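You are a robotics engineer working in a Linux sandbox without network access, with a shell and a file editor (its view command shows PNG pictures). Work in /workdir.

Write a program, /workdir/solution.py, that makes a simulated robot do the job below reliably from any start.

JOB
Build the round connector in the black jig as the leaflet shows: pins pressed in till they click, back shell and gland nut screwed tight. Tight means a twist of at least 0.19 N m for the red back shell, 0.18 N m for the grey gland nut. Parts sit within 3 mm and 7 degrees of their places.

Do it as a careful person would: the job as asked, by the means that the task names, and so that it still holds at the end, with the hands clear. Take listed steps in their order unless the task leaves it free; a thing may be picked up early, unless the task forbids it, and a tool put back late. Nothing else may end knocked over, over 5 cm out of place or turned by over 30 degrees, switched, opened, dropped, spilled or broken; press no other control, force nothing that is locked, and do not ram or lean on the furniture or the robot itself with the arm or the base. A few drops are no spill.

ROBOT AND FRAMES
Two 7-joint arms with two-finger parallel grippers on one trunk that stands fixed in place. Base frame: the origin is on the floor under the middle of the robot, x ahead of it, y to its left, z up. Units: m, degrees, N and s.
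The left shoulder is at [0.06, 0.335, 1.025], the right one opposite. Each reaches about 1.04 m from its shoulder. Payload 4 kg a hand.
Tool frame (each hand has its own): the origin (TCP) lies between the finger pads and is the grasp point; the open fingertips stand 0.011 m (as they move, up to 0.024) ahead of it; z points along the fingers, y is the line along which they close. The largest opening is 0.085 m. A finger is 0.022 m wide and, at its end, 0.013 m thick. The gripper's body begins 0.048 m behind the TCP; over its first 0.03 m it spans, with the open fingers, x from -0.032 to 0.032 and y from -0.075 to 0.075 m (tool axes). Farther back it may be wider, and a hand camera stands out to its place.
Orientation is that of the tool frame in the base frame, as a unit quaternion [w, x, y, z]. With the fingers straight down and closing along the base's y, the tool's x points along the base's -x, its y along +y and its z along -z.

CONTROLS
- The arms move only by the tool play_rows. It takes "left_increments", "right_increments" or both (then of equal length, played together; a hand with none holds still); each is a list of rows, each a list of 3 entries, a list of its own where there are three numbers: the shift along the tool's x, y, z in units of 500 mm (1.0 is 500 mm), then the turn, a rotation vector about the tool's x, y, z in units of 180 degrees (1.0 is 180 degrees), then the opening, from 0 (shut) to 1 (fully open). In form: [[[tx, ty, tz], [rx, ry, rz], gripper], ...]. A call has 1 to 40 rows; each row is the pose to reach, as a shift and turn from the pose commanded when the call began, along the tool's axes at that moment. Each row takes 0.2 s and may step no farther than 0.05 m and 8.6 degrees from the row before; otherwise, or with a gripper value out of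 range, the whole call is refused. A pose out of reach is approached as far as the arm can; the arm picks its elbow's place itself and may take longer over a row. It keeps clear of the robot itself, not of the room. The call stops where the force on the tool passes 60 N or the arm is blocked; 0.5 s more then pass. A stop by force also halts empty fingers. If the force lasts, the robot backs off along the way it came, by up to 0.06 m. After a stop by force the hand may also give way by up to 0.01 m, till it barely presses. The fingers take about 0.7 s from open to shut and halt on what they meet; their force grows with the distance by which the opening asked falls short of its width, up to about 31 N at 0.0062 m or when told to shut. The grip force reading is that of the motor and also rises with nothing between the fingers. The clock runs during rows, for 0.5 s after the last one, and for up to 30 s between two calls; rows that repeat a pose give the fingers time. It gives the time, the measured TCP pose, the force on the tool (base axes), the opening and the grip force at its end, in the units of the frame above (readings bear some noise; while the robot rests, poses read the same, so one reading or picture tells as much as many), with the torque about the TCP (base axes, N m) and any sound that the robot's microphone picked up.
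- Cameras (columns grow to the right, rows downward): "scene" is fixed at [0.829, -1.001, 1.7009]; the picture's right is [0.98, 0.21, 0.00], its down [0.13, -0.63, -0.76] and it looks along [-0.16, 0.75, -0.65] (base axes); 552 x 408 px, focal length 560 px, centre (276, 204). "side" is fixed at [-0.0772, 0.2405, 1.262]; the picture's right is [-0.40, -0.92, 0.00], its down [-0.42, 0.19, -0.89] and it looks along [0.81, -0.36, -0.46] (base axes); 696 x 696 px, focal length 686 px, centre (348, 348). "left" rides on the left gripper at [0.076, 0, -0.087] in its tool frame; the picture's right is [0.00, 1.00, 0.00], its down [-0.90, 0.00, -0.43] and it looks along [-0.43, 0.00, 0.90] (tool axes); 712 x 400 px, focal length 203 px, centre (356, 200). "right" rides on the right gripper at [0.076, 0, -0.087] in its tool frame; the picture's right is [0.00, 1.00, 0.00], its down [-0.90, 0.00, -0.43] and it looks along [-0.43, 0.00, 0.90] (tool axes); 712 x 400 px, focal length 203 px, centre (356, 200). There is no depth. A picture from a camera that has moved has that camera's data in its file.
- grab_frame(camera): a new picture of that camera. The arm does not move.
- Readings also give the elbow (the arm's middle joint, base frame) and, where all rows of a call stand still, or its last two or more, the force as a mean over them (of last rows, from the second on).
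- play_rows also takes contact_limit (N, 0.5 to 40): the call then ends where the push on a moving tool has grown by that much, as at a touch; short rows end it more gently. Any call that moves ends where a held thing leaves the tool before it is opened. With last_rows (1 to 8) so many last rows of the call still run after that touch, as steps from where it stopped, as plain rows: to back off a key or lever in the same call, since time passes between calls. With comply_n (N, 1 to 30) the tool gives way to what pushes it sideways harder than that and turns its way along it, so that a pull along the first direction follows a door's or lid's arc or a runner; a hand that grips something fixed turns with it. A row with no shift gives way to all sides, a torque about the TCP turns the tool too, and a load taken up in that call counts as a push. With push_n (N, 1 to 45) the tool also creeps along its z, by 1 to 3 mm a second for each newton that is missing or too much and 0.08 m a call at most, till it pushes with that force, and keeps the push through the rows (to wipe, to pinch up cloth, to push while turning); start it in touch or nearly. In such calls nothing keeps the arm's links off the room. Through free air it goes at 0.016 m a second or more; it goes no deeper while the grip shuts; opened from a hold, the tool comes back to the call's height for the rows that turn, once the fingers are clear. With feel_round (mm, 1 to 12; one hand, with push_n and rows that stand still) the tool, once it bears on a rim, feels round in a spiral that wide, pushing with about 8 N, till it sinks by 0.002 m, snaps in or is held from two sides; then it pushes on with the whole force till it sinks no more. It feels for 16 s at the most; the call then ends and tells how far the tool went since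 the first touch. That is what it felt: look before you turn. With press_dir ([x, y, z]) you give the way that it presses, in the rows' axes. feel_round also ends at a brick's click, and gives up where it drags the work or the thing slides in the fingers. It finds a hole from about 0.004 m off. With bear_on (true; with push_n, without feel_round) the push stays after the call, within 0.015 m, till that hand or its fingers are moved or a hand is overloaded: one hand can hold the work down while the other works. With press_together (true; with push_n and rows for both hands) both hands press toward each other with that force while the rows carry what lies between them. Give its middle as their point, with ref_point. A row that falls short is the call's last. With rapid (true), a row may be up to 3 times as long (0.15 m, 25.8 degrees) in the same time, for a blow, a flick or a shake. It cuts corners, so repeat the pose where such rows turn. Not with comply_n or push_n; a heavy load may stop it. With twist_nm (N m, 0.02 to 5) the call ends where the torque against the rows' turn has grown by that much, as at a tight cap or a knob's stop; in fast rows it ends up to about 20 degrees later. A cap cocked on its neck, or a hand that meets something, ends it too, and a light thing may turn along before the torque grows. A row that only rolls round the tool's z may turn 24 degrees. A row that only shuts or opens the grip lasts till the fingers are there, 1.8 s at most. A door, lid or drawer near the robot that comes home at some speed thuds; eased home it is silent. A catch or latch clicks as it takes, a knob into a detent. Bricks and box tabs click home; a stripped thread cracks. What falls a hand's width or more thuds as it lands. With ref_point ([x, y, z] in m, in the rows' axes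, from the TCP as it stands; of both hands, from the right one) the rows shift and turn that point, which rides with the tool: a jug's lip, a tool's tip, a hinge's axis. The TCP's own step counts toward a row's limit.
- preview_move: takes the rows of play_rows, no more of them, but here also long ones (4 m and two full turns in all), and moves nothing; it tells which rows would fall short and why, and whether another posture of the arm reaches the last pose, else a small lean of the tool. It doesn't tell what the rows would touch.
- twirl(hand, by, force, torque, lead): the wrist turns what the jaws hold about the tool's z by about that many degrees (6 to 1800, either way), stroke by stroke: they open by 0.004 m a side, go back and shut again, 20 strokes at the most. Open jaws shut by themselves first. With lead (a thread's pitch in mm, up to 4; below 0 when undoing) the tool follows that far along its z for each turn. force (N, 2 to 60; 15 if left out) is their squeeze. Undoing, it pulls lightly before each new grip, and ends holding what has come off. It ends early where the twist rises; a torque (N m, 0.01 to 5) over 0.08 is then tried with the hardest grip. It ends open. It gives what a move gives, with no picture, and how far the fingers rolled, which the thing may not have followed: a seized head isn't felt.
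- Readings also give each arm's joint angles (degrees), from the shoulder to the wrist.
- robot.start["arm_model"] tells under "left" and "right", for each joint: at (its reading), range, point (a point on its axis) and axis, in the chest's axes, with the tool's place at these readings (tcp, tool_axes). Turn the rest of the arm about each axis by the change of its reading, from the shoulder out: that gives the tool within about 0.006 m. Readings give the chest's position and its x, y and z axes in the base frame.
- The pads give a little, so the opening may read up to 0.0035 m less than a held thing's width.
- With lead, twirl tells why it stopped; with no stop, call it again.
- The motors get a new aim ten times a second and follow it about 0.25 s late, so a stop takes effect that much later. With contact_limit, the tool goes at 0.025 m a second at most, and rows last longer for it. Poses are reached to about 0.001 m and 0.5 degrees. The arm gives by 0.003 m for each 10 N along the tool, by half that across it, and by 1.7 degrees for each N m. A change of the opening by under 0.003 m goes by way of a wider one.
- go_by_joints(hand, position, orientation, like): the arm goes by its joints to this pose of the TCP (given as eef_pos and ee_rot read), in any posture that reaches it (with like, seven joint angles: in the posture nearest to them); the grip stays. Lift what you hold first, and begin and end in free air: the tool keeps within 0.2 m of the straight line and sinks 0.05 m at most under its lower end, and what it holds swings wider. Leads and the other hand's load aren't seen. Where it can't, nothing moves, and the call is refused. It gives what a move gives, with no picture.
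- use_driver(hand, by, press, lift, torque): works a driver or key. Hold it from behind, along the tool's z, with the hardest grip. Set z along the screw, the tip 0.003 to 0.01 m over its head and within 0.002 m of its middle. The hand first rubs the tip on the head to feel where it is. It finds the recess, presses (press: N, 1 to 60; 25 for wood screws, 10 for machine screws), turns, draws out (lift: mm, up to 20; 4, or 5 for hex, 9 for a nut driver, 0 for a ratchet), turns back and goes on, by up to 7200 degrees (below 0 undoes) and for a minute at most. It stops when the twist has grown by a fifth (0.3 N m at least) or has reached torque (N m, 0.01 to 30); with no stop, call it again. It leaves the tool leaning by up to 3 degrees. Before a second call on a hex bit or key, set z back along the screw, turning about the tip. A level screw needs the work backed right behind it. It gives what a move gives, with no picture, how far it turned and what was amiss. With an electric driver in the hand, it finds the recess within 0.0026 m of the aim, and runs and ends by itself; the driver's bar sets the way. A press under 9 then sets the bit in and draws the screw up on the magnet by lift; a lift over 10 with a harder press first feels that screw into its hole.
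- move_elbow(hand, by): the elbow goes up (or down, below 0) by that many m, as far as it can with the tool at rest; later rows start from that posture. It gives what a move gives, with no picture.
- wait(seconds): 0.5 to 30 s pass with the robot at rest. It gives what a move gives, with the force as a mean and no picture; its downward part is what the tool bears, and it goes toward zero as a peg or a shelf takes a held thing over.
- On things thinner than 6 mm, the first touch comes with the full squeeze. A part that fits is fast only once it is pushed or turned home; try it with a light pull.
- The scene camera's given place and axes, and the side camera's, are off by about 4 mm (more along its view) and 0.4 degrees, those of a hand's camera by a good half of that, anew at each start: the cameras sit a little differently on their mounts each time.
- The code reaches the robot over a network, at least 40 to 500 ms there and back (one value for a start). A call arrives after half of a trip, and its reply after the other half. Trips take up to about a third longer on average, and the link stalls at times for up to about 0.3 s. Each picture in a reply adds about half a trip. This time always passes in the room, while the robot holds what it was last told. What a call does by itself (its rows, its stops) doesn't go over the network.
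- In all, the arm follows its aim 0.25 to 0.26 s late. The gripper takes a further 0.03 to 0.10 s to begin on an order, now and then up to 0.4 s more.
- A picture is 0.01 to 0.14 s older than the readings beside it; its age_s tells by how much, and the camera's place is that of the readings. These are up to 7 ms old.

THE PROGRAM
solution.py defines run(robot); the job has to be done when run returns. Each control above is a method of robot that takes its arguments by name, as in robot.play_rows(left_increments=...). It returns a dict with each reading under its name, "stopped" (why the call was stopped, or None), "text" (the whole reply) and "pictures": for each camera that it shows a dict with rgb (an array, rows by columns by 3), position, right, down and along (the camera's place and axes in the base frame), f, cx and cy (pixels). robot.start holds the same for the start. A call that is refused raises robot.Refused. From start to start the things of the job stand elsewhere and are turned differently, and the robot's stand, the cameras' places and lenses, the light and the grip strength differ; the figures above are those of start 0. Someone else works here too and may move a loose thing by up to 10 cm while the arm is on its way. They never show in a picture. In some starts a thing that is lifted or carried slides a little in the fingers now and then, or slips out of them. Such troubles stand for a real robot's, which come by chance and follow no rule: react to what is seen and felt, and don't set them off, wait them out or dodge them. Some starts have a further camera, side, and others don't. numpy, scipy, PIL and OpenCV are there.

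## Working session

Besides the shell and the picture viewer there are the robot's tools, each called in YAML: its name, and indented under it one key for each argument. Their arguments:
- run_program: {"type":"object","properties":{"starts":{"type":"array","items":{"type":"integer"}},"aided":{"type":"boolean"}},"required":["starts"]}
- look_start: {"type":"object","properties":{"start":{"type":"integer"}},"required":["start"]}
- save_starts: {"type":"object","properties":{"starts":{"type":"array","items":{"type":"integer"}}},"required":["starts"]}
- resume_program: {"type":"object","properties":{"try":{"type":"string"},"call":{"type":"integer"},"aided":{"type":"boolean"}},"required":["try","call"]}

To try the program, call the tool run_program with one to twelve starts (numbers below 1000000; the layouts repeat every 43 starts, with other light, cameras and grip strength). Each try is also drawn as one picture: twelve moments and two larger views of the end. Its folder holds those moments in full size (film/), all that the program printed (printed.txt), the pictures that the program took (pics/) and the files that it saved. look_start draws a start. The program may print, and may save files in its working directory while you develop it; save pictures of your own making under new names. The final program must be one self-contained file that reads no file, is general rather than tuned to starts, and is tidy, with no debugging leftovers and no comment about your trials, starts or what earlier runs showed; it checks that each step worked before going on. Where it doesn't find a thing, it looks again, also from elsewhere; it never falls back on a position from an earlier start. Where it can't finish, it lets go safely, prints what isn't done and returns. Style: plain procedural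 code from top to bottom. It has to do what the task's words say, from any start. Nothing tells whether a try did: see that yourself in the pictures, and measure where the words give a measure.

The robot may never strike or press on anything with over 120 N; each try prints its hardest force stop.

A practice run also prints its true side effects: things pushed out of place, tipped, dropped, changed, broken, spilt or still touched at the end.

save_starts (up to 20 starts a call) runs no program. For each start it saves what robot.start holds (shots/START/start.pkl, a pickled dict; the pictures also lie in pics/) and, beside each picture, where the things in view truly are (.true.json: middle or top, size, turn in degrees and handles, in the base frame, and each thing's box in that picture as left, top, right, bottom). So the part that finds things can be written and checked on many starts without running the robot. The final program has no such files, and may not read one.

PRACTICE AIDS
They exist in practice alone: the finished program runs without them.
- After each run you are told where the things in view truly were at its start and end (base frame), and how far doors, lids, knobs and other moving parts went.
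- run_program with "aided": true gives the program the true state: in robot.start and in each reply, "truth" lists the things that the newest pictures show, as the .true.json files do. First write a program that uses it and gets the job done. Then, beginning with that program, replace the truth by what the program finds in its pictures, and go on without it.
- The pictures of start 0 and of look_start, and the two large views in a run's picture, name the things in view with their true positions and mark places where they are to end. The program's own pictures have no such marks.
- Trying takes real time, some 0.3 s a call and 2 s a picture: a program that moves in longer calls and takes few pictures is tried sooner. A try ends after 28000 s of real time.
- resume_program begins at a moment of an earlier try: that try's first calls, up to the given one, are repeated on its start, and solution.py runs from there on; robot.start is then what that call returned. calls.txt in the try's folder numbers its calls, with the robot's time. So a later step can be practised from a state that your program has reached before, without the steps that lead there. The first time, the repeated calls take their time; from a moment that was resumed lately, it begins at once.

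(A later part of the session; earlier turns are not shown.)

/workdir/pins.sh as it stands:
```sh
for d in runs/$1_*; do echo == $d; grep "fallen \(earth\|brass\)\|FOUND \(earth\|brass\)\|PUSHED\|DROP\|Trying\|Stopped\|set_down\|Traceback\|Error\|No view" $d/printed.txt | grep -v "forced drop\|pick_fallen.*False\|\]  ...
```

```bash
cd /workdir && bash pins.sh 034 2>&1 | cut -c1-220 | head -120
```

```text
== runs/034_start1
[74] FORCED DROP earth (593.1 164.1 744.5 y-174.9 t14.8) h 5 jig 193
[89] FOUND earth (589.5 170.1 743.3 y139.7 t88.0) ERR [ 0.4 -0.6 -0.6] tilt 88
[92] pick_fallen earth True left cost 5.6 yaw 50 lean 8 open 0.0775 slide 30 []
[102] PUSHED earth True (608.8 193.7 743.3 y139.7 t88.0)
[110] FOUND earth (609.1 192.8 743.3 y140.6 t88.0) ERR [ 0.7 -0.2 -0.6] tilt 88
[113] pick_fallen earth True left cost 2.0 yaw 51 lean 0 open 0.0775 slide 0 []
[124] set_down earth (438.6 136.0 743.3 y-119.4 t88.0) lean 0
[132] FOUND earth (440.0 136.2 743.3 y-118.4 t88.0) ERR [ 0.3  0.2 -0.6] tilt 88
[134] pick_fallen earth True left cost 2.0 yaw 62 lean -30 open 0.025 slide 0 [(90, 58)]
[166] FORCED DROP brass 1 (587.4 167.3 743.4 y154.1 t13.6) h 4 jig 197
[181] FOUND brass 1 (590.0 164.9 742.7 y135.8 t88.0) ERR [ 0.4 -0.1 -0.2] tilt 87
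[184] pick_fallen brass 1 True left cost 7.4 yaw 46 lean 8 open 0.075 slide 30 []
[195] PUSHED brass 1 True (611.3 186.5 742.7 y135.8 t88.0)
[203] FOUND brass 1 (611.0 185.5 742.7 y134.7 t88.0) ERR [-0.2 -0.1 -0.2] tilt 87
[206] pick_fallen brass 1 True left cost 2.1 yaw 45 lean 0 open 0.075 slide 0 []
[219] set_down brass 1 (440.7 133.2 742.7 y-125.3 t88.0) lean 0
[227] FOUND brass 1 (440.1 133.7 742.7 y-125.2 t88.0) ERR [ 0.  -0.1 -0.2] tilt 87
[229] pick_fallen brass 1 True left cost 2.0 yaw 55 lean -30 open 0.024 slide 0 [(95, 58)]
[263] FORCED DROP brass 2 (576.4 97.3 742.7 y94.0 t13.6) h 3 jig 129
[278] FOUND brass 2 (577.2 93.6 742.7 y134.3 t88.0) ERR [ 0.2 -0.9 -0.2] tilt 87
[281] pick_fallen brass 2 True left cost 8.0 yaw 44 lean -8 open 0.075 slide 40 []
[288] PUSHED brass 2 True (564.8 81.5 742.7 y134.3 t88.0)
[296] FOUND brass 2 (574.1 88.7 742.7 y138.2 t88.0) ERR [ 0.6 -0.3 -0.2] tilt 87
[298] pick_fallen brass 2 True left cost 4.6 yaw -132 lean 8 open 0.075 slide 0 []
[311] set_down brass 2 (430.9 55.7 742.7 y58.2 t88.0) lean 8
[319] FOUND brass 2 (430.2 54.8 742.7 y58.7 t88.0) ERR [-0.5 -0.3 -0.2] tilt 87
[322] pick_fallen brass 2 True left cost 1.9 yaw -121 lean -10 open 0.024 slide 0 [(-132, 78)]
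== runs/034_start15
Trying again: the earth slipped out of the fingers
[98] FOUND earth (483.7 91.2 743.7 y0.0 t0.0) ERR [-0.3 -0.8 -0.3] tilt 0
[112] FORCED DROP earth (614.0 -27.6 743.8 y45.2 t14.6) h 4 jig 72
[127] FOUND earth (617.6 -30.4 743.4 y-43.2 t88.0) ERR [-0.3  0.1 -0.5] tilt 88
[130] pick_fallen earth True left cost 5.6 yaw 47 lean 0 open 0.0775 slide 0 []
[143] set_down earth (397.5 36.1 743.4 y-43.2 t88.0) lean 0
[152] FOUND earth (395.6 36.7 743.4 y-43.2 t88.0) ERR [-0.4  1.1 -0.5] tilt 88
[155] pick_fallen earth True right cost 1.8 yaw 137 lean -20 open 0.025 slide 0 [(-101, 68)]
[190] FORCED DROP brass 1 (473.1 58.9 743.2 y147.4 t14.0) h 4 jig 208
[205] FOUND brass 1 (473.9 58.9 742.8 y133.0 t88.0) ERR [ 0.5 -0.1 -0.1] tilt 87
[207] pick_fallen brass 1 True right cost 6.7 yaw -137 lean 8 open 0.075 slide 50 []
[216] PUSHED brass 1 True (436.9 24.8 742.8 y133.0 t88.0)
[224] FOUND brass 1 (437.1 23.6 742.8 y133.3 t88.0) ERR [-0.5 -0.5 -0.1] tilt 87
[226] pick_fallen brass 1 True right cost 2.6 yaw -47 lean -20 open 0.024 slide 0 [(-90, 68)]
[267] FORCED DROP brass 2 (545.9 68.6 743.7 y-167.8 t14.2) h 4 jig 179
[282] fallen brass 2 (547.0 67.4 744.1 y132.4 t88.1) q 0.66 colour 0.78 ERR [ 0.8 -0.4  1.2] tilt 87
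[282] FOUND brass 2 (546.6 67.3 742.8 y132.2 t88.0) ERR [ 0.5 -0.3 -0.1] tilt 87
[282] PUSHED brass 2 False (546.6 67.3 742.8 y132.2 t88.0)
[285] pick_fallen brass 2 True left cost 13.7 yaw 42 lean 8 open 0.075 slide 0 []
[299] set_down brass 2 (442.5 -9.6 742.8 y132.2 t88.0) lean 8
[308] FOUND brass 2 (441.8 -10.7 742.8 y132.3 t88.0) ERR [-0.3 -0.4 -0.1] tilt 87
[310] pick_fallen brass 2 True right cost 2.0 yaw -48 lean -30 open 0.024 slide 0 [(-105, 58)]
== runs/034_start22
[85] FORCED DROP earth (565.4 65.7 743.2 y168.1 t14.2) h 3 jig 215
[100] FOUND earth (568.6 62.4 743.6 y-56.3 t88.0) ERR [-0.1  1.  -0.3] tilt 88
[103] pick_fallen earth True left cost 6.4 yaw 34 lean 8 open 0.0775 slide 20 []
[116] PUSHED earth True (584.8 73.5 743.6 y-56.3 t88.0)
[125] FOUND earth (583.6 73.9 743.6 y-56.6 t88.0) ERR [-0.2  0.4 -0.3] tilt 88
[127] pick_fallen earth True right cost 3.1 yaw -147 lean 0 open 0.0775 slide 0 []
[142] set_down earth (420.7 48.6 743.6 y-56.6 t88.0) lean 0
[150] FOUND earth (420.2 49.1 743.6 y-55.8 t88.0) ERR [-0.5  0.7 -0.3] tilt 88
[153] pick_fallen earth True right cost 1.8 yaw 124 lean -20 open 0.025 slide 0 [(-99, 68)]
[193] FORCED DROP brass 1 (567.0 63.1 745.0 y124.0 t13.5) h 5 jig 212
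[208] FOUND brass 1 (569.2 59.7 743.0 y-59.8 t88.0) ERR [0.  0.5 0.1] tilt 87
[211] pick_fallen brass 1 True left cost 11.5 yaw 30 lean 8 open 0.075 slide 30 []
[221] PUSHED brass 1 True (594.4 74.5 743.0 y-59.8 t88.0)
[230] FOUND brass 1 (579.4 68.0 743.0 y-56.2 t88.0) ERR [-0.1 -0.2  0.1] tilt 87
[232] pick_fallen brass 1 True right cost 3.8 yaw -146 lean 0 open 0.075 slide 0 []
[246] set_down brass 1 (421.3 47.4 743.0 y-56.2 t88.0) lean 0
[254] FOUND brass 1 (421.1 48.4 743.0 y-56.6 t88.0) ERR [-0.6  0.1  0.1] tilt 87
[257] pick_fallen brass 1 True right cost 1.8 yaw 123 lean -20 open 0.024 slide 0 [(-90, 68)]
[302] FORCED DROP brass 2 (598.1 14.2 743.5 y34.0 t13.7) h 4 jig 155
[317] FOUND brass 2 (596.8 18.0 743.0 y119.9 t88.0) ERR [0.1 0.3 0.1] tilt 87
[320] pick_fallen brass 2 True left cost 6.3 yaw 30 lean 8 open 0.075 slide 20 []
[331] PUSHED brass 2 True (612.9 28.3 743.0 y119.9 t88.0)
[340] FOUND brass 2 (612.6 27.6 743.0 y119.9 t88.0) ERR [-0.1 -0.1  0.1] tilt 87
[342] pick_fallen brass 2 True right cost 3.3 yaw -150 lean 0 open 0.075 slide 0 []
[355] set_down brass 2 (462.8 1.0 743.0 y139.9 t88.0) lean 0
[363] FOUND brass 2 (462.2 0.3 743.0 y139.8 t88.0) ERR [ 0.2 -0.3  0.1] tilt 87
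[365] pick_fallen brass 2 True right cost 2.0 yaw -40 lean -30 open 0.024 slide 0 [(-105, 58)]
== runs/034_start38
[78] FORCED DROP earth (619.0 211.5 743.3 y147.1 t14.1) h 3 jig 179
[93] FOUND earth (616.8 219.3 743.5 y100.9 t88.0) ERR [ 0.5 -0.4 -0.4] tilt 88
[95] pick_fallen earth True left cost 14.4 yaw -169 lean -4 open 0.0775 slide 10 []
[109] PUSHED earth True (619.0 220.8 743.5 y100.9 t88.0)
[117] FOUND earth (617.8 219.3 743.5 y99.8 t88.0) ERR [ 0.2 -0.2 -0.4] tilt 88
[119] pick_fallen earth True left cost 12.4 yaw 26 lean 12 open 0.0 slide 100 []
[130] PUSHED earth True (660.3 130.3 743.5 y99.8 t88.0)
[138] FOUND earth (625.4 135.4 743.5 y72.7 t88.0) ERR [-0.8 -0.1 -0.4] tilt 88
[140] pick_fallen earth True left cost 3.0 yaw 163 lean 0 open 0.0775 slide 0 []
[153] set_down earth (483.7 122.8 743.5 y72.7 t88.0) lean 0
[161] FOUND earth (485.3 122.5 743.5 y72.8 t88.0) ERR [ 0.1  0.  -0.4] tilt 88
[164] pick_fallen earth True left cost 2.3 yaw -107 lean -20 open 0.025 slide 0 [(105, 68)]
[198] FORCED DROP brass 1 (562.6 196.7 743.6 y131.3 t13.6) h 4 jig 193
[213] FOUND brass 1 (562.9 193.8 742.9 y103.9 t88.0) ERR [ 0.3 -0.6  0. ] tilt 87
[215] pick_fallen brass 1 True left cost 9.2 yaw -166 lean 8 open 0.075 slide 50 []
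Trying again: the fingers met something beside the brass 1
[227] FOUND brass 1 (562.3 194.3 742.9 y104.1 t88.0) ERR [-0.4 -0.2  0. ] tilt 87
[229] pick_fallen brass 1 True left cost 8.7 yaw 14 lean -12 open 0.075 slide 50 []
[243] PUSHED brass 1 True (514.7 183.4 742.9 y104.1 t88.0)
[251] FOUND brass 1 (561.8 193.3 742.9 y103.3 t88.0) ERR [-0.5 -0.   0. ] tilt 87
[253] pick_fallen brass 1 True left cost 8.6 yaw -167 lean 8 open 0.075 slide 50 []
[263] PUSHED brass 1 True (512.8 183.2 742.9 y103.3 t88.0)
[271] FOUND brass 1 (513.5 183.2 742.9 y104.0 t88.0) ERR [-0.1 -0.3  0. ] tilt 87
[274] pick_fallen brass 1 True left cost 2.6 yaw -76 lean -20 open 0.024 slide 0 [(105, 68)]
[313] FORCED DROP brass 2 (566.2 179.3 744.5 y-138.5 t14.1) h 5 jig 177
[328] FOUND brass 2 (563.6 177.4 742.9 y105.9 t88.0) ERR [ 0.  -0.3  0. ] tilt 87
[330] pick_fallen brass 2 True left cost 4.9 yaw -164 lean 12 open 0.075 slide 40 []
[340] PUSHED brass 2 True (524.8 165.3 742.9 y105.9 t88.0)
[348] FOUND brass 2 (564.4 176.3 742.9 y105.2 t88.0) ERR [ 0.1 -0.3  0. ] tilt 87
[350] pick_fallen brass 2 True left cost 5.6 yaw 15 lean -8 open 0.075 slide 40 []
[362] PUSHED brass 2 True (525.9 167.2 742.9 y105.2 t88.0)
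[370] FOUND brass 2 (525.9 166.7 742.9 y105.3 t88.0) ERR [-0.4  0.1  0. ] tilt 87
[372] pick_fallen brass 2 True left cost 5.3 yaw -75 lean -20 open 0.024 slide 0 [(104, 68)]
```

```bash
cd /workdir && cat src/a_head.py src/b_parts.py src/c_see.py
```

```text
"""Build the round connector in the black jig, in the order of the leaflet.

Every part is found in the pictures, measured closely with a hand camera, picked up,
measured again in the hand, set into its place by feel and checked before the next one.
Units are m, degrees and N. A pose is a 4 x 4 matrix; a part's frame has its origin in the
middle of its foot and z up.
"""
import cv2
import numpy as np
from scipy.ndimage import gaussian_filter, gaussian_filter1d
from scipy.spatial.transform import Rotation

HANDS = ("left", "right")
UP = np.array([0.0, 0.0, 1.0])
S = {}  # what the program knows of the robot and the bench


class Trouble(Exception):
    """A step did not work."""


# ---------------------------------------------------------------- poses

def frame(p=(0, 0, 0), R=None):
    T = np.eye(4)
    T[:3, 3] = p
    if R is not None:
        T[:3, :3] = R
    return T


def turn(axis, angle):
    return Rotation.from_euler(axis, angle, degrees=True).as_matrix()


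def upright(p, yaw):
    return frame(p, turn("z", yaw))


def tool_pose(p, yaw, lean=0.0):
    """Fingers down, turned by yaw; lean swings the camera's side of the hand upward."""
    return frame(p, turn("z", yaw) @ np.diag([-1.0, 1.0, -1.0]) @ turn("y", lean))


def shifted(T, d):
    return frame(T[:3, 3] + np.asarray(d, float), T[:3, :3])


def nudged(T, v):
    """T after a shift v[:3] and a turn v[3:] (radians), both in its own axes."""
    return T @ frame(v[:3], Rotation.from_rotvec(v[3:6]).as_matrix())


def carry(T, X):
    return X @ T[:3, :3].T + T[:3, 3]


def heading(T):
    """Yaw of a part or of the tool, read from its y axis."""
    return np.degrees(np.arctan2(-T[0, 1], T[1, 1]))


def leaning(T):
    """The tool's lean, as tool_pose takes it."""
    return np.degrees(np.arctan2(T[2, 0], -T[2, 2]))


def tilt_of(pose):
    """How far a part is from standing upright."""
    return np.degrees(np.arccos(np.clip(pose[2, 2], -1, 1)))


def wrap(angle, period=360.0):
    return (angle + period / 2) % period - period / 2


def along(angle):
    return np.array([np.cos(np.radians(angle)), np.sin(np.radians(angle)), 0.0])


def bearing(d):
    return np.degrees(np.arctan2(d[1], d[0]))


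def apart(A, B):
    """Level distance between two poses."""
    return float(np.linalg.norm(A[:2, 3] - B[:2, 3]))


# ---------------------------------------------------------------- the hand

CAMERA_AXES = np.array([[0.0, -0.9027, -0.4303], [1.0, 0.0, 0.0], [0.0, -0.4303, 0.9027]])
CAMERA = frame((0.0757, 0.0, -0.087), Rotation.from_matrix(CAMERA_AXES).as_matrix())
FULL_OPENING = 0.085


def fingertip(width):
    """How far the fingertips stand ahead of the TCP at this opening."""
    return np.sqrt(0.0575 ** 2 - (width / 2 - 0.0055) ** 2) - 0.0331


def box_corners(xs, ys, zs):
    return np.array([(x, y, z) for x in xs for y in ys for z in zs])


# ---------------------------------------------------------------- the parts

# Colour steps, seen going from outside an edge to inside it; ANY takes a step of any kind.
LIGHT, RED, WARM, GREEN, ANY = np.array([(.3, .5, .2), (1, 0, 0), (.7, 0, -.7), (-.7, .7, 0), (0, 0, 0)])
HOLES = [0.0145 * along(90 + 72 * k) for k in range(5)]  # the first takes the earth pin
FLANGE = [(.0298, -.0298), (.0298, .0298), (-.0298, .0298), (-.0298, -.018), (-.018, -.0298)]


def edge(points, tangents, step):
    return np.column_stack([points, tangents, np.tile(step, (len(points), 1))])


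def arc(r, z, step, centre=(0, 0), start=0, end=360, n=32):
    angles = start + (np.arange(n) + 0.5) / n * (end - start)
    points = [(centre[0], centre[1], z) + r * along(a) for a in angles]
    return edge(points, [along(a + 90) for a in angles], step)


def line(p, q, step, n=14):
    p, d = np.array(p, float), np.subtract(q, p)
    return edge(p + np.outer((np.arange(n) + 0.5) / n, d), np.tile(d / np.linalg.norm(d), (n, 1)), step)


def polygon(corners, z, step, gap, spacing=0.004):
    """The sides of a level polygon, leaving a gap at each corner."""
    corners = np.array([(x, y, z) for x, y in corners])
    sides = []
    for p, q in zip(corners, np.roll(corners, -1, axis=0)):
        length = np.linalg.norm(q - p)
        trim = (q - p) * gap / length
        sides.append(line(p + trim, q - trim, step, max(6, int(length / spacing))))
    return np.vstack(sides)


def belt(r, z, slope, step, phase):
    """Points round a thing at this height, with the normals of its surface."""
    outward = np.array([along(a) for a in phase + np.arange(0, 360, 6)])
    return edge(r * outward + z * UP, np.cos(slope) * outward + np.sin(slope) * UP, step)


def wall(r, bottom, top, step, n=10):
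    return [belt(r, z, 0, step, 3 * k) for k, z in enumerate(np.linspace(bottom + 0.002, top - 0.002, n))]


def dome(r, z, across, up, step):
    """A rounded edge that runs from radius r at height z that far in and up."""
    return [belt(r - across * (1 - np.cos(a)), z + up * np.sin(a), np.arctan(across * np.tan(a) / up), step, 3 * k)
            for k, a in enumerate(np.linspace(0.1, 1.2, 9))]


# The sharp edges that a hand camera sees on each kind of thing.
EDGES = {
    "jig": [polygon([(.046, -.046), (.046, .046), (-.046, .046), (-.046, -.046)], .030, -LIGHT, .007),
            arc(.0045, .031, WARM, (-.035, -.035))],
    "shell": [polygon(FLANGE, .026, ANY, .002), arc(.002, .026, WARM, (-.0214, -.0214), n=20),
              arc(.023, .0378, -LIGHT, start=-55, end=235, n=20), arc(.025, .0378, ANY, n=20)]
             + [arc(.002, .026, -LIGHT, (x * .0242, y * .0242), n=16) for x, y in ((1, 1), (1, -1), (-1, 1))],
    "insert": [arc(.0226, .026, RED, start=-55, end=235), line((-.01, -.019, .026), (.01, -.019, .026), RED, 8),
               arc(.00715, .026, GREEN, HOLES[0], n=20), arc(.00415, .0255, -RED, HOLES[0], n=14)]
              + [arc(.0033, .0255, -RED, hole, n=14) for hole in HOLES[1:]],
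    "earth": [arc(.0052, .0655, ANY, n=24), arc(.0022, .066, ANY, n=12), arc(.0054, .046, GREEN, n=20),
              arc(.0037, .003, ANY, n=16)],
    "brass": [arc(.0044, .063, WARM, n=24), arc(.0023, .063, -RED, n=12), arc(.0047, .043, ANY, n=20),
              arc(.003, .0025, ANY, n=16)],
    "spacer": [arc(.0225, .012, LIGHT)] + [arc(.0062, .012, -LIGHT, hole, n=16) for hole in HOLES],
    "back": [arc(.0296, .050, WARM), arc(.0114, .0753, -RED), arc(.015, .0753, RED)],
    "seal": [arc(.0109, .022, ANY), arc(.0062, .022, -LIGHT, n=20), arc(.0109, .0008, -LIGHT)],
    "ring": [arc(.0149, .0115, WARM), arc(.0112, .0115, -WARM), arc(.0149, 0, WARM)],
    "nut": [arc(.0081, .0262, ANY, n=64), arc(.0204, 0, ANY)],
}
EDGES = {kind: np.vstack(edges) for kind, edges in EDGES.items()}

# The round sides, whose outline depends on where the camera is.
SIDES = {
    "earth": wall(.0037, .002, .046, ANY, 6) + wall(.0054, .046, .066, GREEN),
    "brass": wall(.003, .002, .043, ANY, 6) + wall(.0047, .043, .063, WARM),
    "back": wall(.0292, 0, .050, WARM),
    "seal": wall(.011, 0, .022, -LIGHT),
    "nut": wall(.0204, 0, .017, ANY, 3) + dome(.0204, .017, .0095, .0113, ANY),
}
SIDES = {kind: np.vstack(sides) for kind, sides in SIDES.items()}

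# What a fallen part may show besides: the edges of its underside, and more of its sides.
UNDERSIDES = {
    "shell": [polygon(FLANGE, .020, ANY, .002), arc(.025, 0, LIGHT), arc(.022, 0, -LIGHT)],
    "insert": [arc(.0226, 0, RED, start=-55, end=235), line((-.01, -.019, 0), (.01, -.019, 0), RED, 8),
               arc(.004, 0, -RED, HOLES[0], n=14)] + [arc(.0033, 0, -RED, hole, n=14) for hole in HOLES[1:]],
    "spacer": [arc(.0225, 0, LIGHT)] + [arc(.0062, 0, -LIGHT, hole, n=16) for hole in HOLES],
    "back": [arc(.0292, 0, WARM), arc(.026, 0, -RED)],
    "seal": [arc(.0062, 0, -LIGHT, n=20)],
    "ring": [arc(.0112, 0, -WARM)],
    "nut": [arc(.016, 0, -LIGHT)],
}
FLANKS = {
    "shell": wall(.025, 0, .020, ANY, 5) + wall(.025, .026, .038, ANY, 3),
    "insert": wall(.0225, 0, .026, RED),
    "spacer": wall(.0225, 0, .012, WARM, 5),
    "back": wall(.015, .064, .076, WARM, 4),
    "ring": wall(.0149, 0, .0115, WARM, 5),
    "nut": wall(.0204, 0, .017, ANY, 6),
}

# Each kind as a stack of cylinders: radius, bottom and top.
BODIES = {
    "jig": [(.046, 0, .030)],
    "shell": [(.025, 0, .0378), (.030, .020, .026)],
    "insert": [(.019, 0, .0255)],
    "earth": [(.0037, 0, .046), (.0052, .046, .0655)],
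    "brass": [(.003, 0, .043), (.0046, .043, .063)],
    "spacer": [(.0225, 0, .012)],
    "back": [(.029, 0, .050), (.015, .050, .0753)],
    "seal": [(.0108, 0, .022)],
    "ring": [(.0149, 0, .0115)],
    "nut": [(.0205, 0, .018), (.014, .018, .026)],
}

# Square bodies: half the length, half the width, and the height.
BLOCKS = {"jig": [(.046, .046, .031), (.068, .010, .006)], "shell": [(.030, .030, .026)], "rack": [(.085, .022, .050)]}

for kind in set(EDGES) - {"jig"}:
    EDGES["fallen " + kind] = np.vstack([EDGES[kind]] + UNDERSIDES.get(kind, []))
    SIDES["fallen " + kind] = np.vstack([SIDES.get(kind, np.empty((0, 9)))] + FLANKS.get(kind, []))
    BODIES["fallen " + kind] = BODIES[kind]

# A fallen pin shows its whole length and its round tip against the bench.
EDGES["fallen earth"] = np.vstack([arc(.0052, .0655, ANY, n=24), arc(.0054, .049, ANY, n=20)])
EDGES["fallen brass"] = np.vstack([arc(.0044, .063, WARM, n=24), arc(.0023, .063, -RED, n=12), arc(.0047, .043, ANY, n=20)])
SIDES["fallen earth"] = np.vstack(wall(.0037, .002, .046, WARM, 14) + wall(.0054, .047, .066, GREEN)
                                  + dome(.0037, .0037, .0037, -.0037, WARM))
SIDES["fallen brass"] = np.vstack(wall(.003, .002, .043, WARM, 14) + wall(.0047, .043, .063, WARM)
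                                  + dome(.003, .003, .003, -.003, WARM))

# The turn after which a thing looks the same again; round things are left out.
PERIOD = {"jig": 360, "shell": 360, "insert": 360, "spacer": 72}


def kind_of(name):
    return name.split()[0]


def height_of(kind):
    return max(top for _, _, top in BODIES[kind])


def heights(kind, pose):
    """The heights of the lowest and the highest point of a part."""
    ends = [pose[2, 3] + z * pose[2, 2] + side * r * np.hypot(pose[2, 0], pose[2, 1])
            for r, bottom, top in BODIES[kind] for z in (bottom, top) for side in (1, -1)]
    ends = np.r_[ends, carry(pose, EDGES["fallen " + kind][:, :3])[:, 2]]
    return ends.min(), ends.max()
# ---------------------------------------------------------------- pictures

def make_view(camera, picture, reading):
    """A picture with its camera's pose; for a hand camera also the tool's pose and opening."""
    axes = np.array([picture["right"], picture["down"], picture["along"]], float).T
    pose = frame(picture["position"], Rotation.from_matrix(axes).as_matrix())
    view = {"camera": camera, "rgb": np.asarray(picture["rgb"], np.float32)[..., :3], "pose": pose,
            "f": picture["f"], "centre": np.array([picture["cx"], picture["cy"]]) - 0.5}
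    view["clear"] = np.ones(view["rgb"].shape[:2], np.float32)
    if camera in HANDS:
        seen = (pose @ np.linalg.inv(CAMERA))[:3, 3] - np.array(reading[camera + "_eef_pos"])
        S["offsets"][camera].append(seen)
        view["pose"] = shifted(pose, -np.median(S["offsets"][camera], axis=0))
        view["tool"] = view["pose"] @ np.linalg.inv(CAMERA)
        mask_hand(view, reading[camera + "_width"])
    return view


def camera_pose(view, mount=None):
    if view["camera"] not in HANDS:
        return view["pose"]
    return nudged(view["pose"], S["mount"][view["camera"]] if mount is None else mount)


def project(view, X, mount=None):
    """Pixels of base points; those behind the camera land far outside."""
    T = camera_pose(view, mount)
    q = (X - T[:3, 3]) @ T[:3, :3]
    return q[..., :2] / np.maximum(q[..., 2:], 1e-4) * view["f"] + view["centre"]


def sample(image, uv):
    uv = np.clip(uv, -9, 2000).astype(np.float32)
    flat = uv.reshape(-1, 1, 2) if uv.ndim != 3 else uv
    out = cv2.remap(image, flat[..., 0], flat[..., 1], cv2.INTER_LINEAR)
    return out.reshape(uv.shape[:-1] + image.shape[2:])


def mask_hand(view, width):
    """Blank the pixels that show the hand itself."""
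    tip, y = fingertip(width), width / 2
    for side in (1, -1):
        for box in (((-0.012, 0.012), (y, y + 0.017), (tip - 0.040, tip + 0.001)),
                    ((-0.020, 0.020), (y, y + 0.036), (tip - 0.058, tip - 0.034)),
                    ((-0.022, 0.022), (0.0, 0.080), (-0.080, -0.046)),
                    ((-0.018, 0.018), (y + 0.02, 0.080), (-0.080, tip - 0.036))):
            corners = box_corners(*box) * (1, side, 1)
            uv = np.round(project(view, carry(view["tool"], corners))).astype(np.int32)
            cv2.fillConvexPoly(view["clear"], cv2.convexHull(uv), 0.0)


# ---------------------------------------------------------------- finding things by colour

def ramp(x, low, high):
    return np.clip((x - low) / (high - low), 0, 1)


def colour_maps(view):
    """How well each pixel fits each colour, judged against the blue of the bench."""
    if "maps" not in view:
        log = np.log(view["rgb"] + 4)
        blue = (log[..., 2] - log[..., 0] > 0.3) & (log[..., 2] - log[..., 1] > 0.08) & (log[..., 2] > 4.3)
        if blue.mean() < 0.005:
            view["clear"] = view["clear"] * 0
            blue[:] = True
        log = log - np.median(log[blue], axis=0)
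        g, a, b = log[..., 1], log[..., 0] - log[..., 1], log[..., 2] - log[..., 1]
        view["maps"] = {
            "bench": ramp(a - b, 0.2, 0.1) * ramp(g, -0.9, -0.6),
            "black": ramp(g, -0.5, -0.8) * ramp(np.abs(a - 0.15), 0.45, 0.3) * ramp(b, -0.6, -0.4),
            "orange": ramp(a, 0.5, 0.7) * ramp(b, -0.35, -0.5),
            "red": ramp(a, 0.5, 0.75) * ramp(b, -0.45, -0.3),
            "yellow": ramp(b, -0.35, -0.6) * ramp(a, 0.05, 0.2) * ramp(a, 0.7, 0.55),
            "green": ramp(a, -0.1, -0.35) * ramp(b, -0.3, -0.5),
            "white": ramp(g, 0.1, 0.25) * ramp(a - b, 0.26, 0.36) * ramp(a - b, 0.75, 0.6),
            "paper": ramp(g, -0.2, 0.05) * ramp(a - b, 0.3, 0.4) * ramp(a - b, 0.75, 0.6),
            "grey": ramp(a - b, 0.12, 0.22) * ramp(a - b, 0.6, 0.45) * ramp(g, -0.8, -0.55),
            "dark": ramp(g, -0.15, -0.5),
        }
    return view["maps"]


def floor_plan(centre, half, cell):
    xs = np.arange(centre[0] - half[0], centre[0] + half[0], cell)
    ys = np.arange(centre[1] - half[1], centre[1] + half[1], cell)
    x, y = np.meshgrid(xs, ys)
    return {"points": np.dstack([x, y, 0 * x]), "cell": cell, "layers": {}}


def layer(plan, views, colour, z, best=False):
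    """A colour's map over the level plane at z: the views' mean, or the most that any shows."""
    key = (colour, z, best)
    if key not in plan["layers"]:
        X = plan["points"] + z * UP
        total, weights, most = 0.0, 0.0, 0.0
        for view in views:
            maps = colour_maps(view)
            uv = project(view, X)
            ray = camera_pose(view)[:3, 3] - X
            clear = sample(view["clear"], uv)
            weight = clear * np.minimum(view["f"] * np.maximum(ray[..., 2], 0) / (ray ** 2).sum(-1), 700)
            value = sample(maps[colour], uv)
            total, weights, most = total + weight * value, weights + weight, np.maximum(most, clear * value)
        plan["layers"][key] = (most if best else total / (weights + 10)).astype(np.float32)
    return plan["layers"][key]


def band(r0, r1):
    r, a = np.meshgrid(np.linspace(r0, r1, 8), np.radians(np.arange(0, 360, 5)))
    return np.column_stack([(r * np.cos(a)).ravel(), (r * np.sin(a)).ravel()])


def strip(xs, ys):
    return np.array([(x, y) for x in xs for y in ys])


# Each entry: colour, height, whether one view is enough, where on the thing, weight.
LOOKS = {
    "jig": [("black", 0.028, False, band(0.010, 0.042), 0.8), ("bench", 0.028, True, band(0.070, 0.076), 0.2)],
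    "back": [("red", 0.040, False, band(0.005, 0.027), 0.8), ("bench", 0.040, True, band(0.035, 0.040), 0.2)],
    "insert": [("orange", 0.022, False, band(0.003, 0.020), 0.8), ("bench", 0.022, True, band(0.027, 0.032), 0.2)],
    "spacer": [("white", 0.012, False, band(0.0, 0.007), 0.5), ("white", 0.012, False, band(0.008, 0.021), 0.4),
               ("bench", 0.012, True, band(0.027, 0.032), 0.6), ("white", 0.012, False, band(0.027, 0.034), -0.5),
               ("bench", 0.010, False, band(0.0, 0.020), -0.3)],
    "ring": [("yellow", 0.009, False, band(0.011, 0.015), 1.0), ("bench", 0.010, True, band(0.020, 0.025), 0.3),
             ("yellow", 0.009, False, band(0.020, 0.026), -0.5)],
    "shell": [("grey", 0.026, False, band(0.024, 0.030), 0.7), ("dark", 0.026, False, band(0.0, 0.016), 0.4),
              ("bench", 0.026, True, band(0.045, 0.049), 0.3), ("grey", 0.026, False, band(0.044, 0.052), -0.4),
              ("bench", 0.026, False, band(0.022, 0.029), -0.4)],
    "nut": [("grey", 0.022, False, band(0.010, 0.018), 0.5), ("dark", 0.026, False, band(0.0, 0.005), 0.3),
            ("bench", 0.022, True, band(0.025, 0.030), 0.4), ("grey", 0.022, False, band(0.026, 0.032), -0.4),
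            ("bench", 0.018, False, band(0.0, 0.017), -0.4)],
    "seal": [("black", 0.014, False, band(0.0, 0.009), 0.7), ("bench", 0.014, True, band(0.016, 0.021), 0.4),
             ("black", 0.014, False, band(0.020, 0.028), -0.7)],
    "earth": [("green", 0.062, False, band(0.0, 0.005), 1.0), ("green", 0.062, False, band(0.011, 0.018), -1.0)],
    "brass": [("yellow", 0.062, False, band(0.0, 0.005), 1.0), ("yellow", 0.062, False, band(0.011, 0.018), -1.0)],
    "rack": [("bench", 0.040, False, strip(np.linspace(-0.08, 0.08, 40), (-0.015, 0, 0.015)), -0.5),
             ("yellow", 0.060, False, strip((-0.068, -0.034, 0.034, 0.068), (-0.002, 0, 0.002)), 1.0)],
    "leaflet": [("paper", 0.010, False, strip(np.linspace(-0.2, 0.2, 50), (-0.089,)), 0.3),
                ("paper", 0.090, False, strip(np.linspace(-0.2, 0.2, 50), (-0.043,)), 0.2),
                ("paper", 0.170, False, strip(np.linspace(-0.2, 0.2, 50), (0.003,)), 0.2),
                ("bench", 0.0, True, strip(np.linspace(-0.2, 0.2, 50), (-0.105, -0.112)), 0.3),
                ("bench", 0.010, True, strip(np.linspace(-0.2, 0.2, 50), (-0.089,)), -0.3),
                ("bench", 0.010, True, strip((-0.225, -0.217, 0.217, 0.225), (-0.089,)), 0.15),
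                ("bench", 0.010, True, strip((-0.203, -0.195, 0.195, 0.203), (-0.089,)), -0.15)],
}


def score_map(plan, views, kind, yaw=0.0):
    score = 0.0
    for colour, height, best, where, weight in LOOKS[kind]:
        cells = np.round(where @ turn("z", yaw)[:2, :2].T / plan["cell"]).astype(int)
        n = np.abs(cells).max()
        kernel = np.zeros((2 * n + 1, 2 * n + 1), np.float32)
        np.add.at(kernel, (cells[:, 1] + n, cells[:, 0] + n), weight / len(cells))
        image = layer(plan, views, colour, S["bench"] + height, best)
        score = score + cv2.filter2D(image, -1, kernel, borderType=cv2.BORDER_CONSTANT)
    return score


def best_spot(plan, views, kind, allowed, yaws=(0.0,)):
    """The pose on the bench that looks most like this kind of thing, and its score."""
    best = (None, -np.inf)
    for yaw in yaws:
        score = np.where(allowed, score_map(plan, views, kind, yaw), -9)
        cell = np.unravel_index(score.argmax(), score.shape)
        if score[cell] > best[1]:
            best = (upright(plan["points"][cell] + S["bench"] * UP, yaw), float(score[cell]))
    return best


def bench_height(views):
    """The level at which the views agree best on where the blue top is."""
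    plan = floor_plan((0.65, -0.1), (0.55, 0.7), 0.006)
    levels, errors = np.arange(0.60, 0.90, 0.005), []
    for z in levels:
        uvs = [project(view, plan["points"] + z * UP) for view in views]
        blue = np.array([sample(colour_maps(v)["bench"], uv) for v, uv in zip(views, uvs)])
        clear = np.array([sample(v["clear"], uv) for v, uv in zip(views, uvs)])
        mean = (blue * clear).sum(0) / (clear.sum(0) + 1e-6)
        errors.append((clear * (blue - mean) ** 2).sum() / (clear * blue).sum())
    return float(levels[np.argmin(errors)])


def bench_outline(views):
    """Corners of the blue top."""
    plan = floor_plan((0.65, -0.1), (0.7, 0.9), 0.005)
    blue = (layer(plan, views, "bench", S["bench"]) > 0.45).astype(np.uint8)
    count, labels, stats, _ = cv2.connectedComponentsWithStats(cv2.morphologyEx(blue, cv2.MORPH_OPEN, np.ones((5, 5))))
    if count < 2:
        raise Trouble("the bench is not in sight")
    top = plan["points"][labels == 1 + stats[1:, cv2.CC_STAT_AREA].argmax()][:, :2]
    (x, y), size, yaw = cv2.minAreaRect(top.astype(np.float32))
    return upright((x, y, S["bench"]), yaw), np.array(size) / 2


def inside_bench(X):
    """How far these points lie inside the bench's edge."""
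    pose, half = S["outline"]
    return (half - np.abs(carry(np.linalg.inv(pose), X)[..., :2])).min(-1)
```

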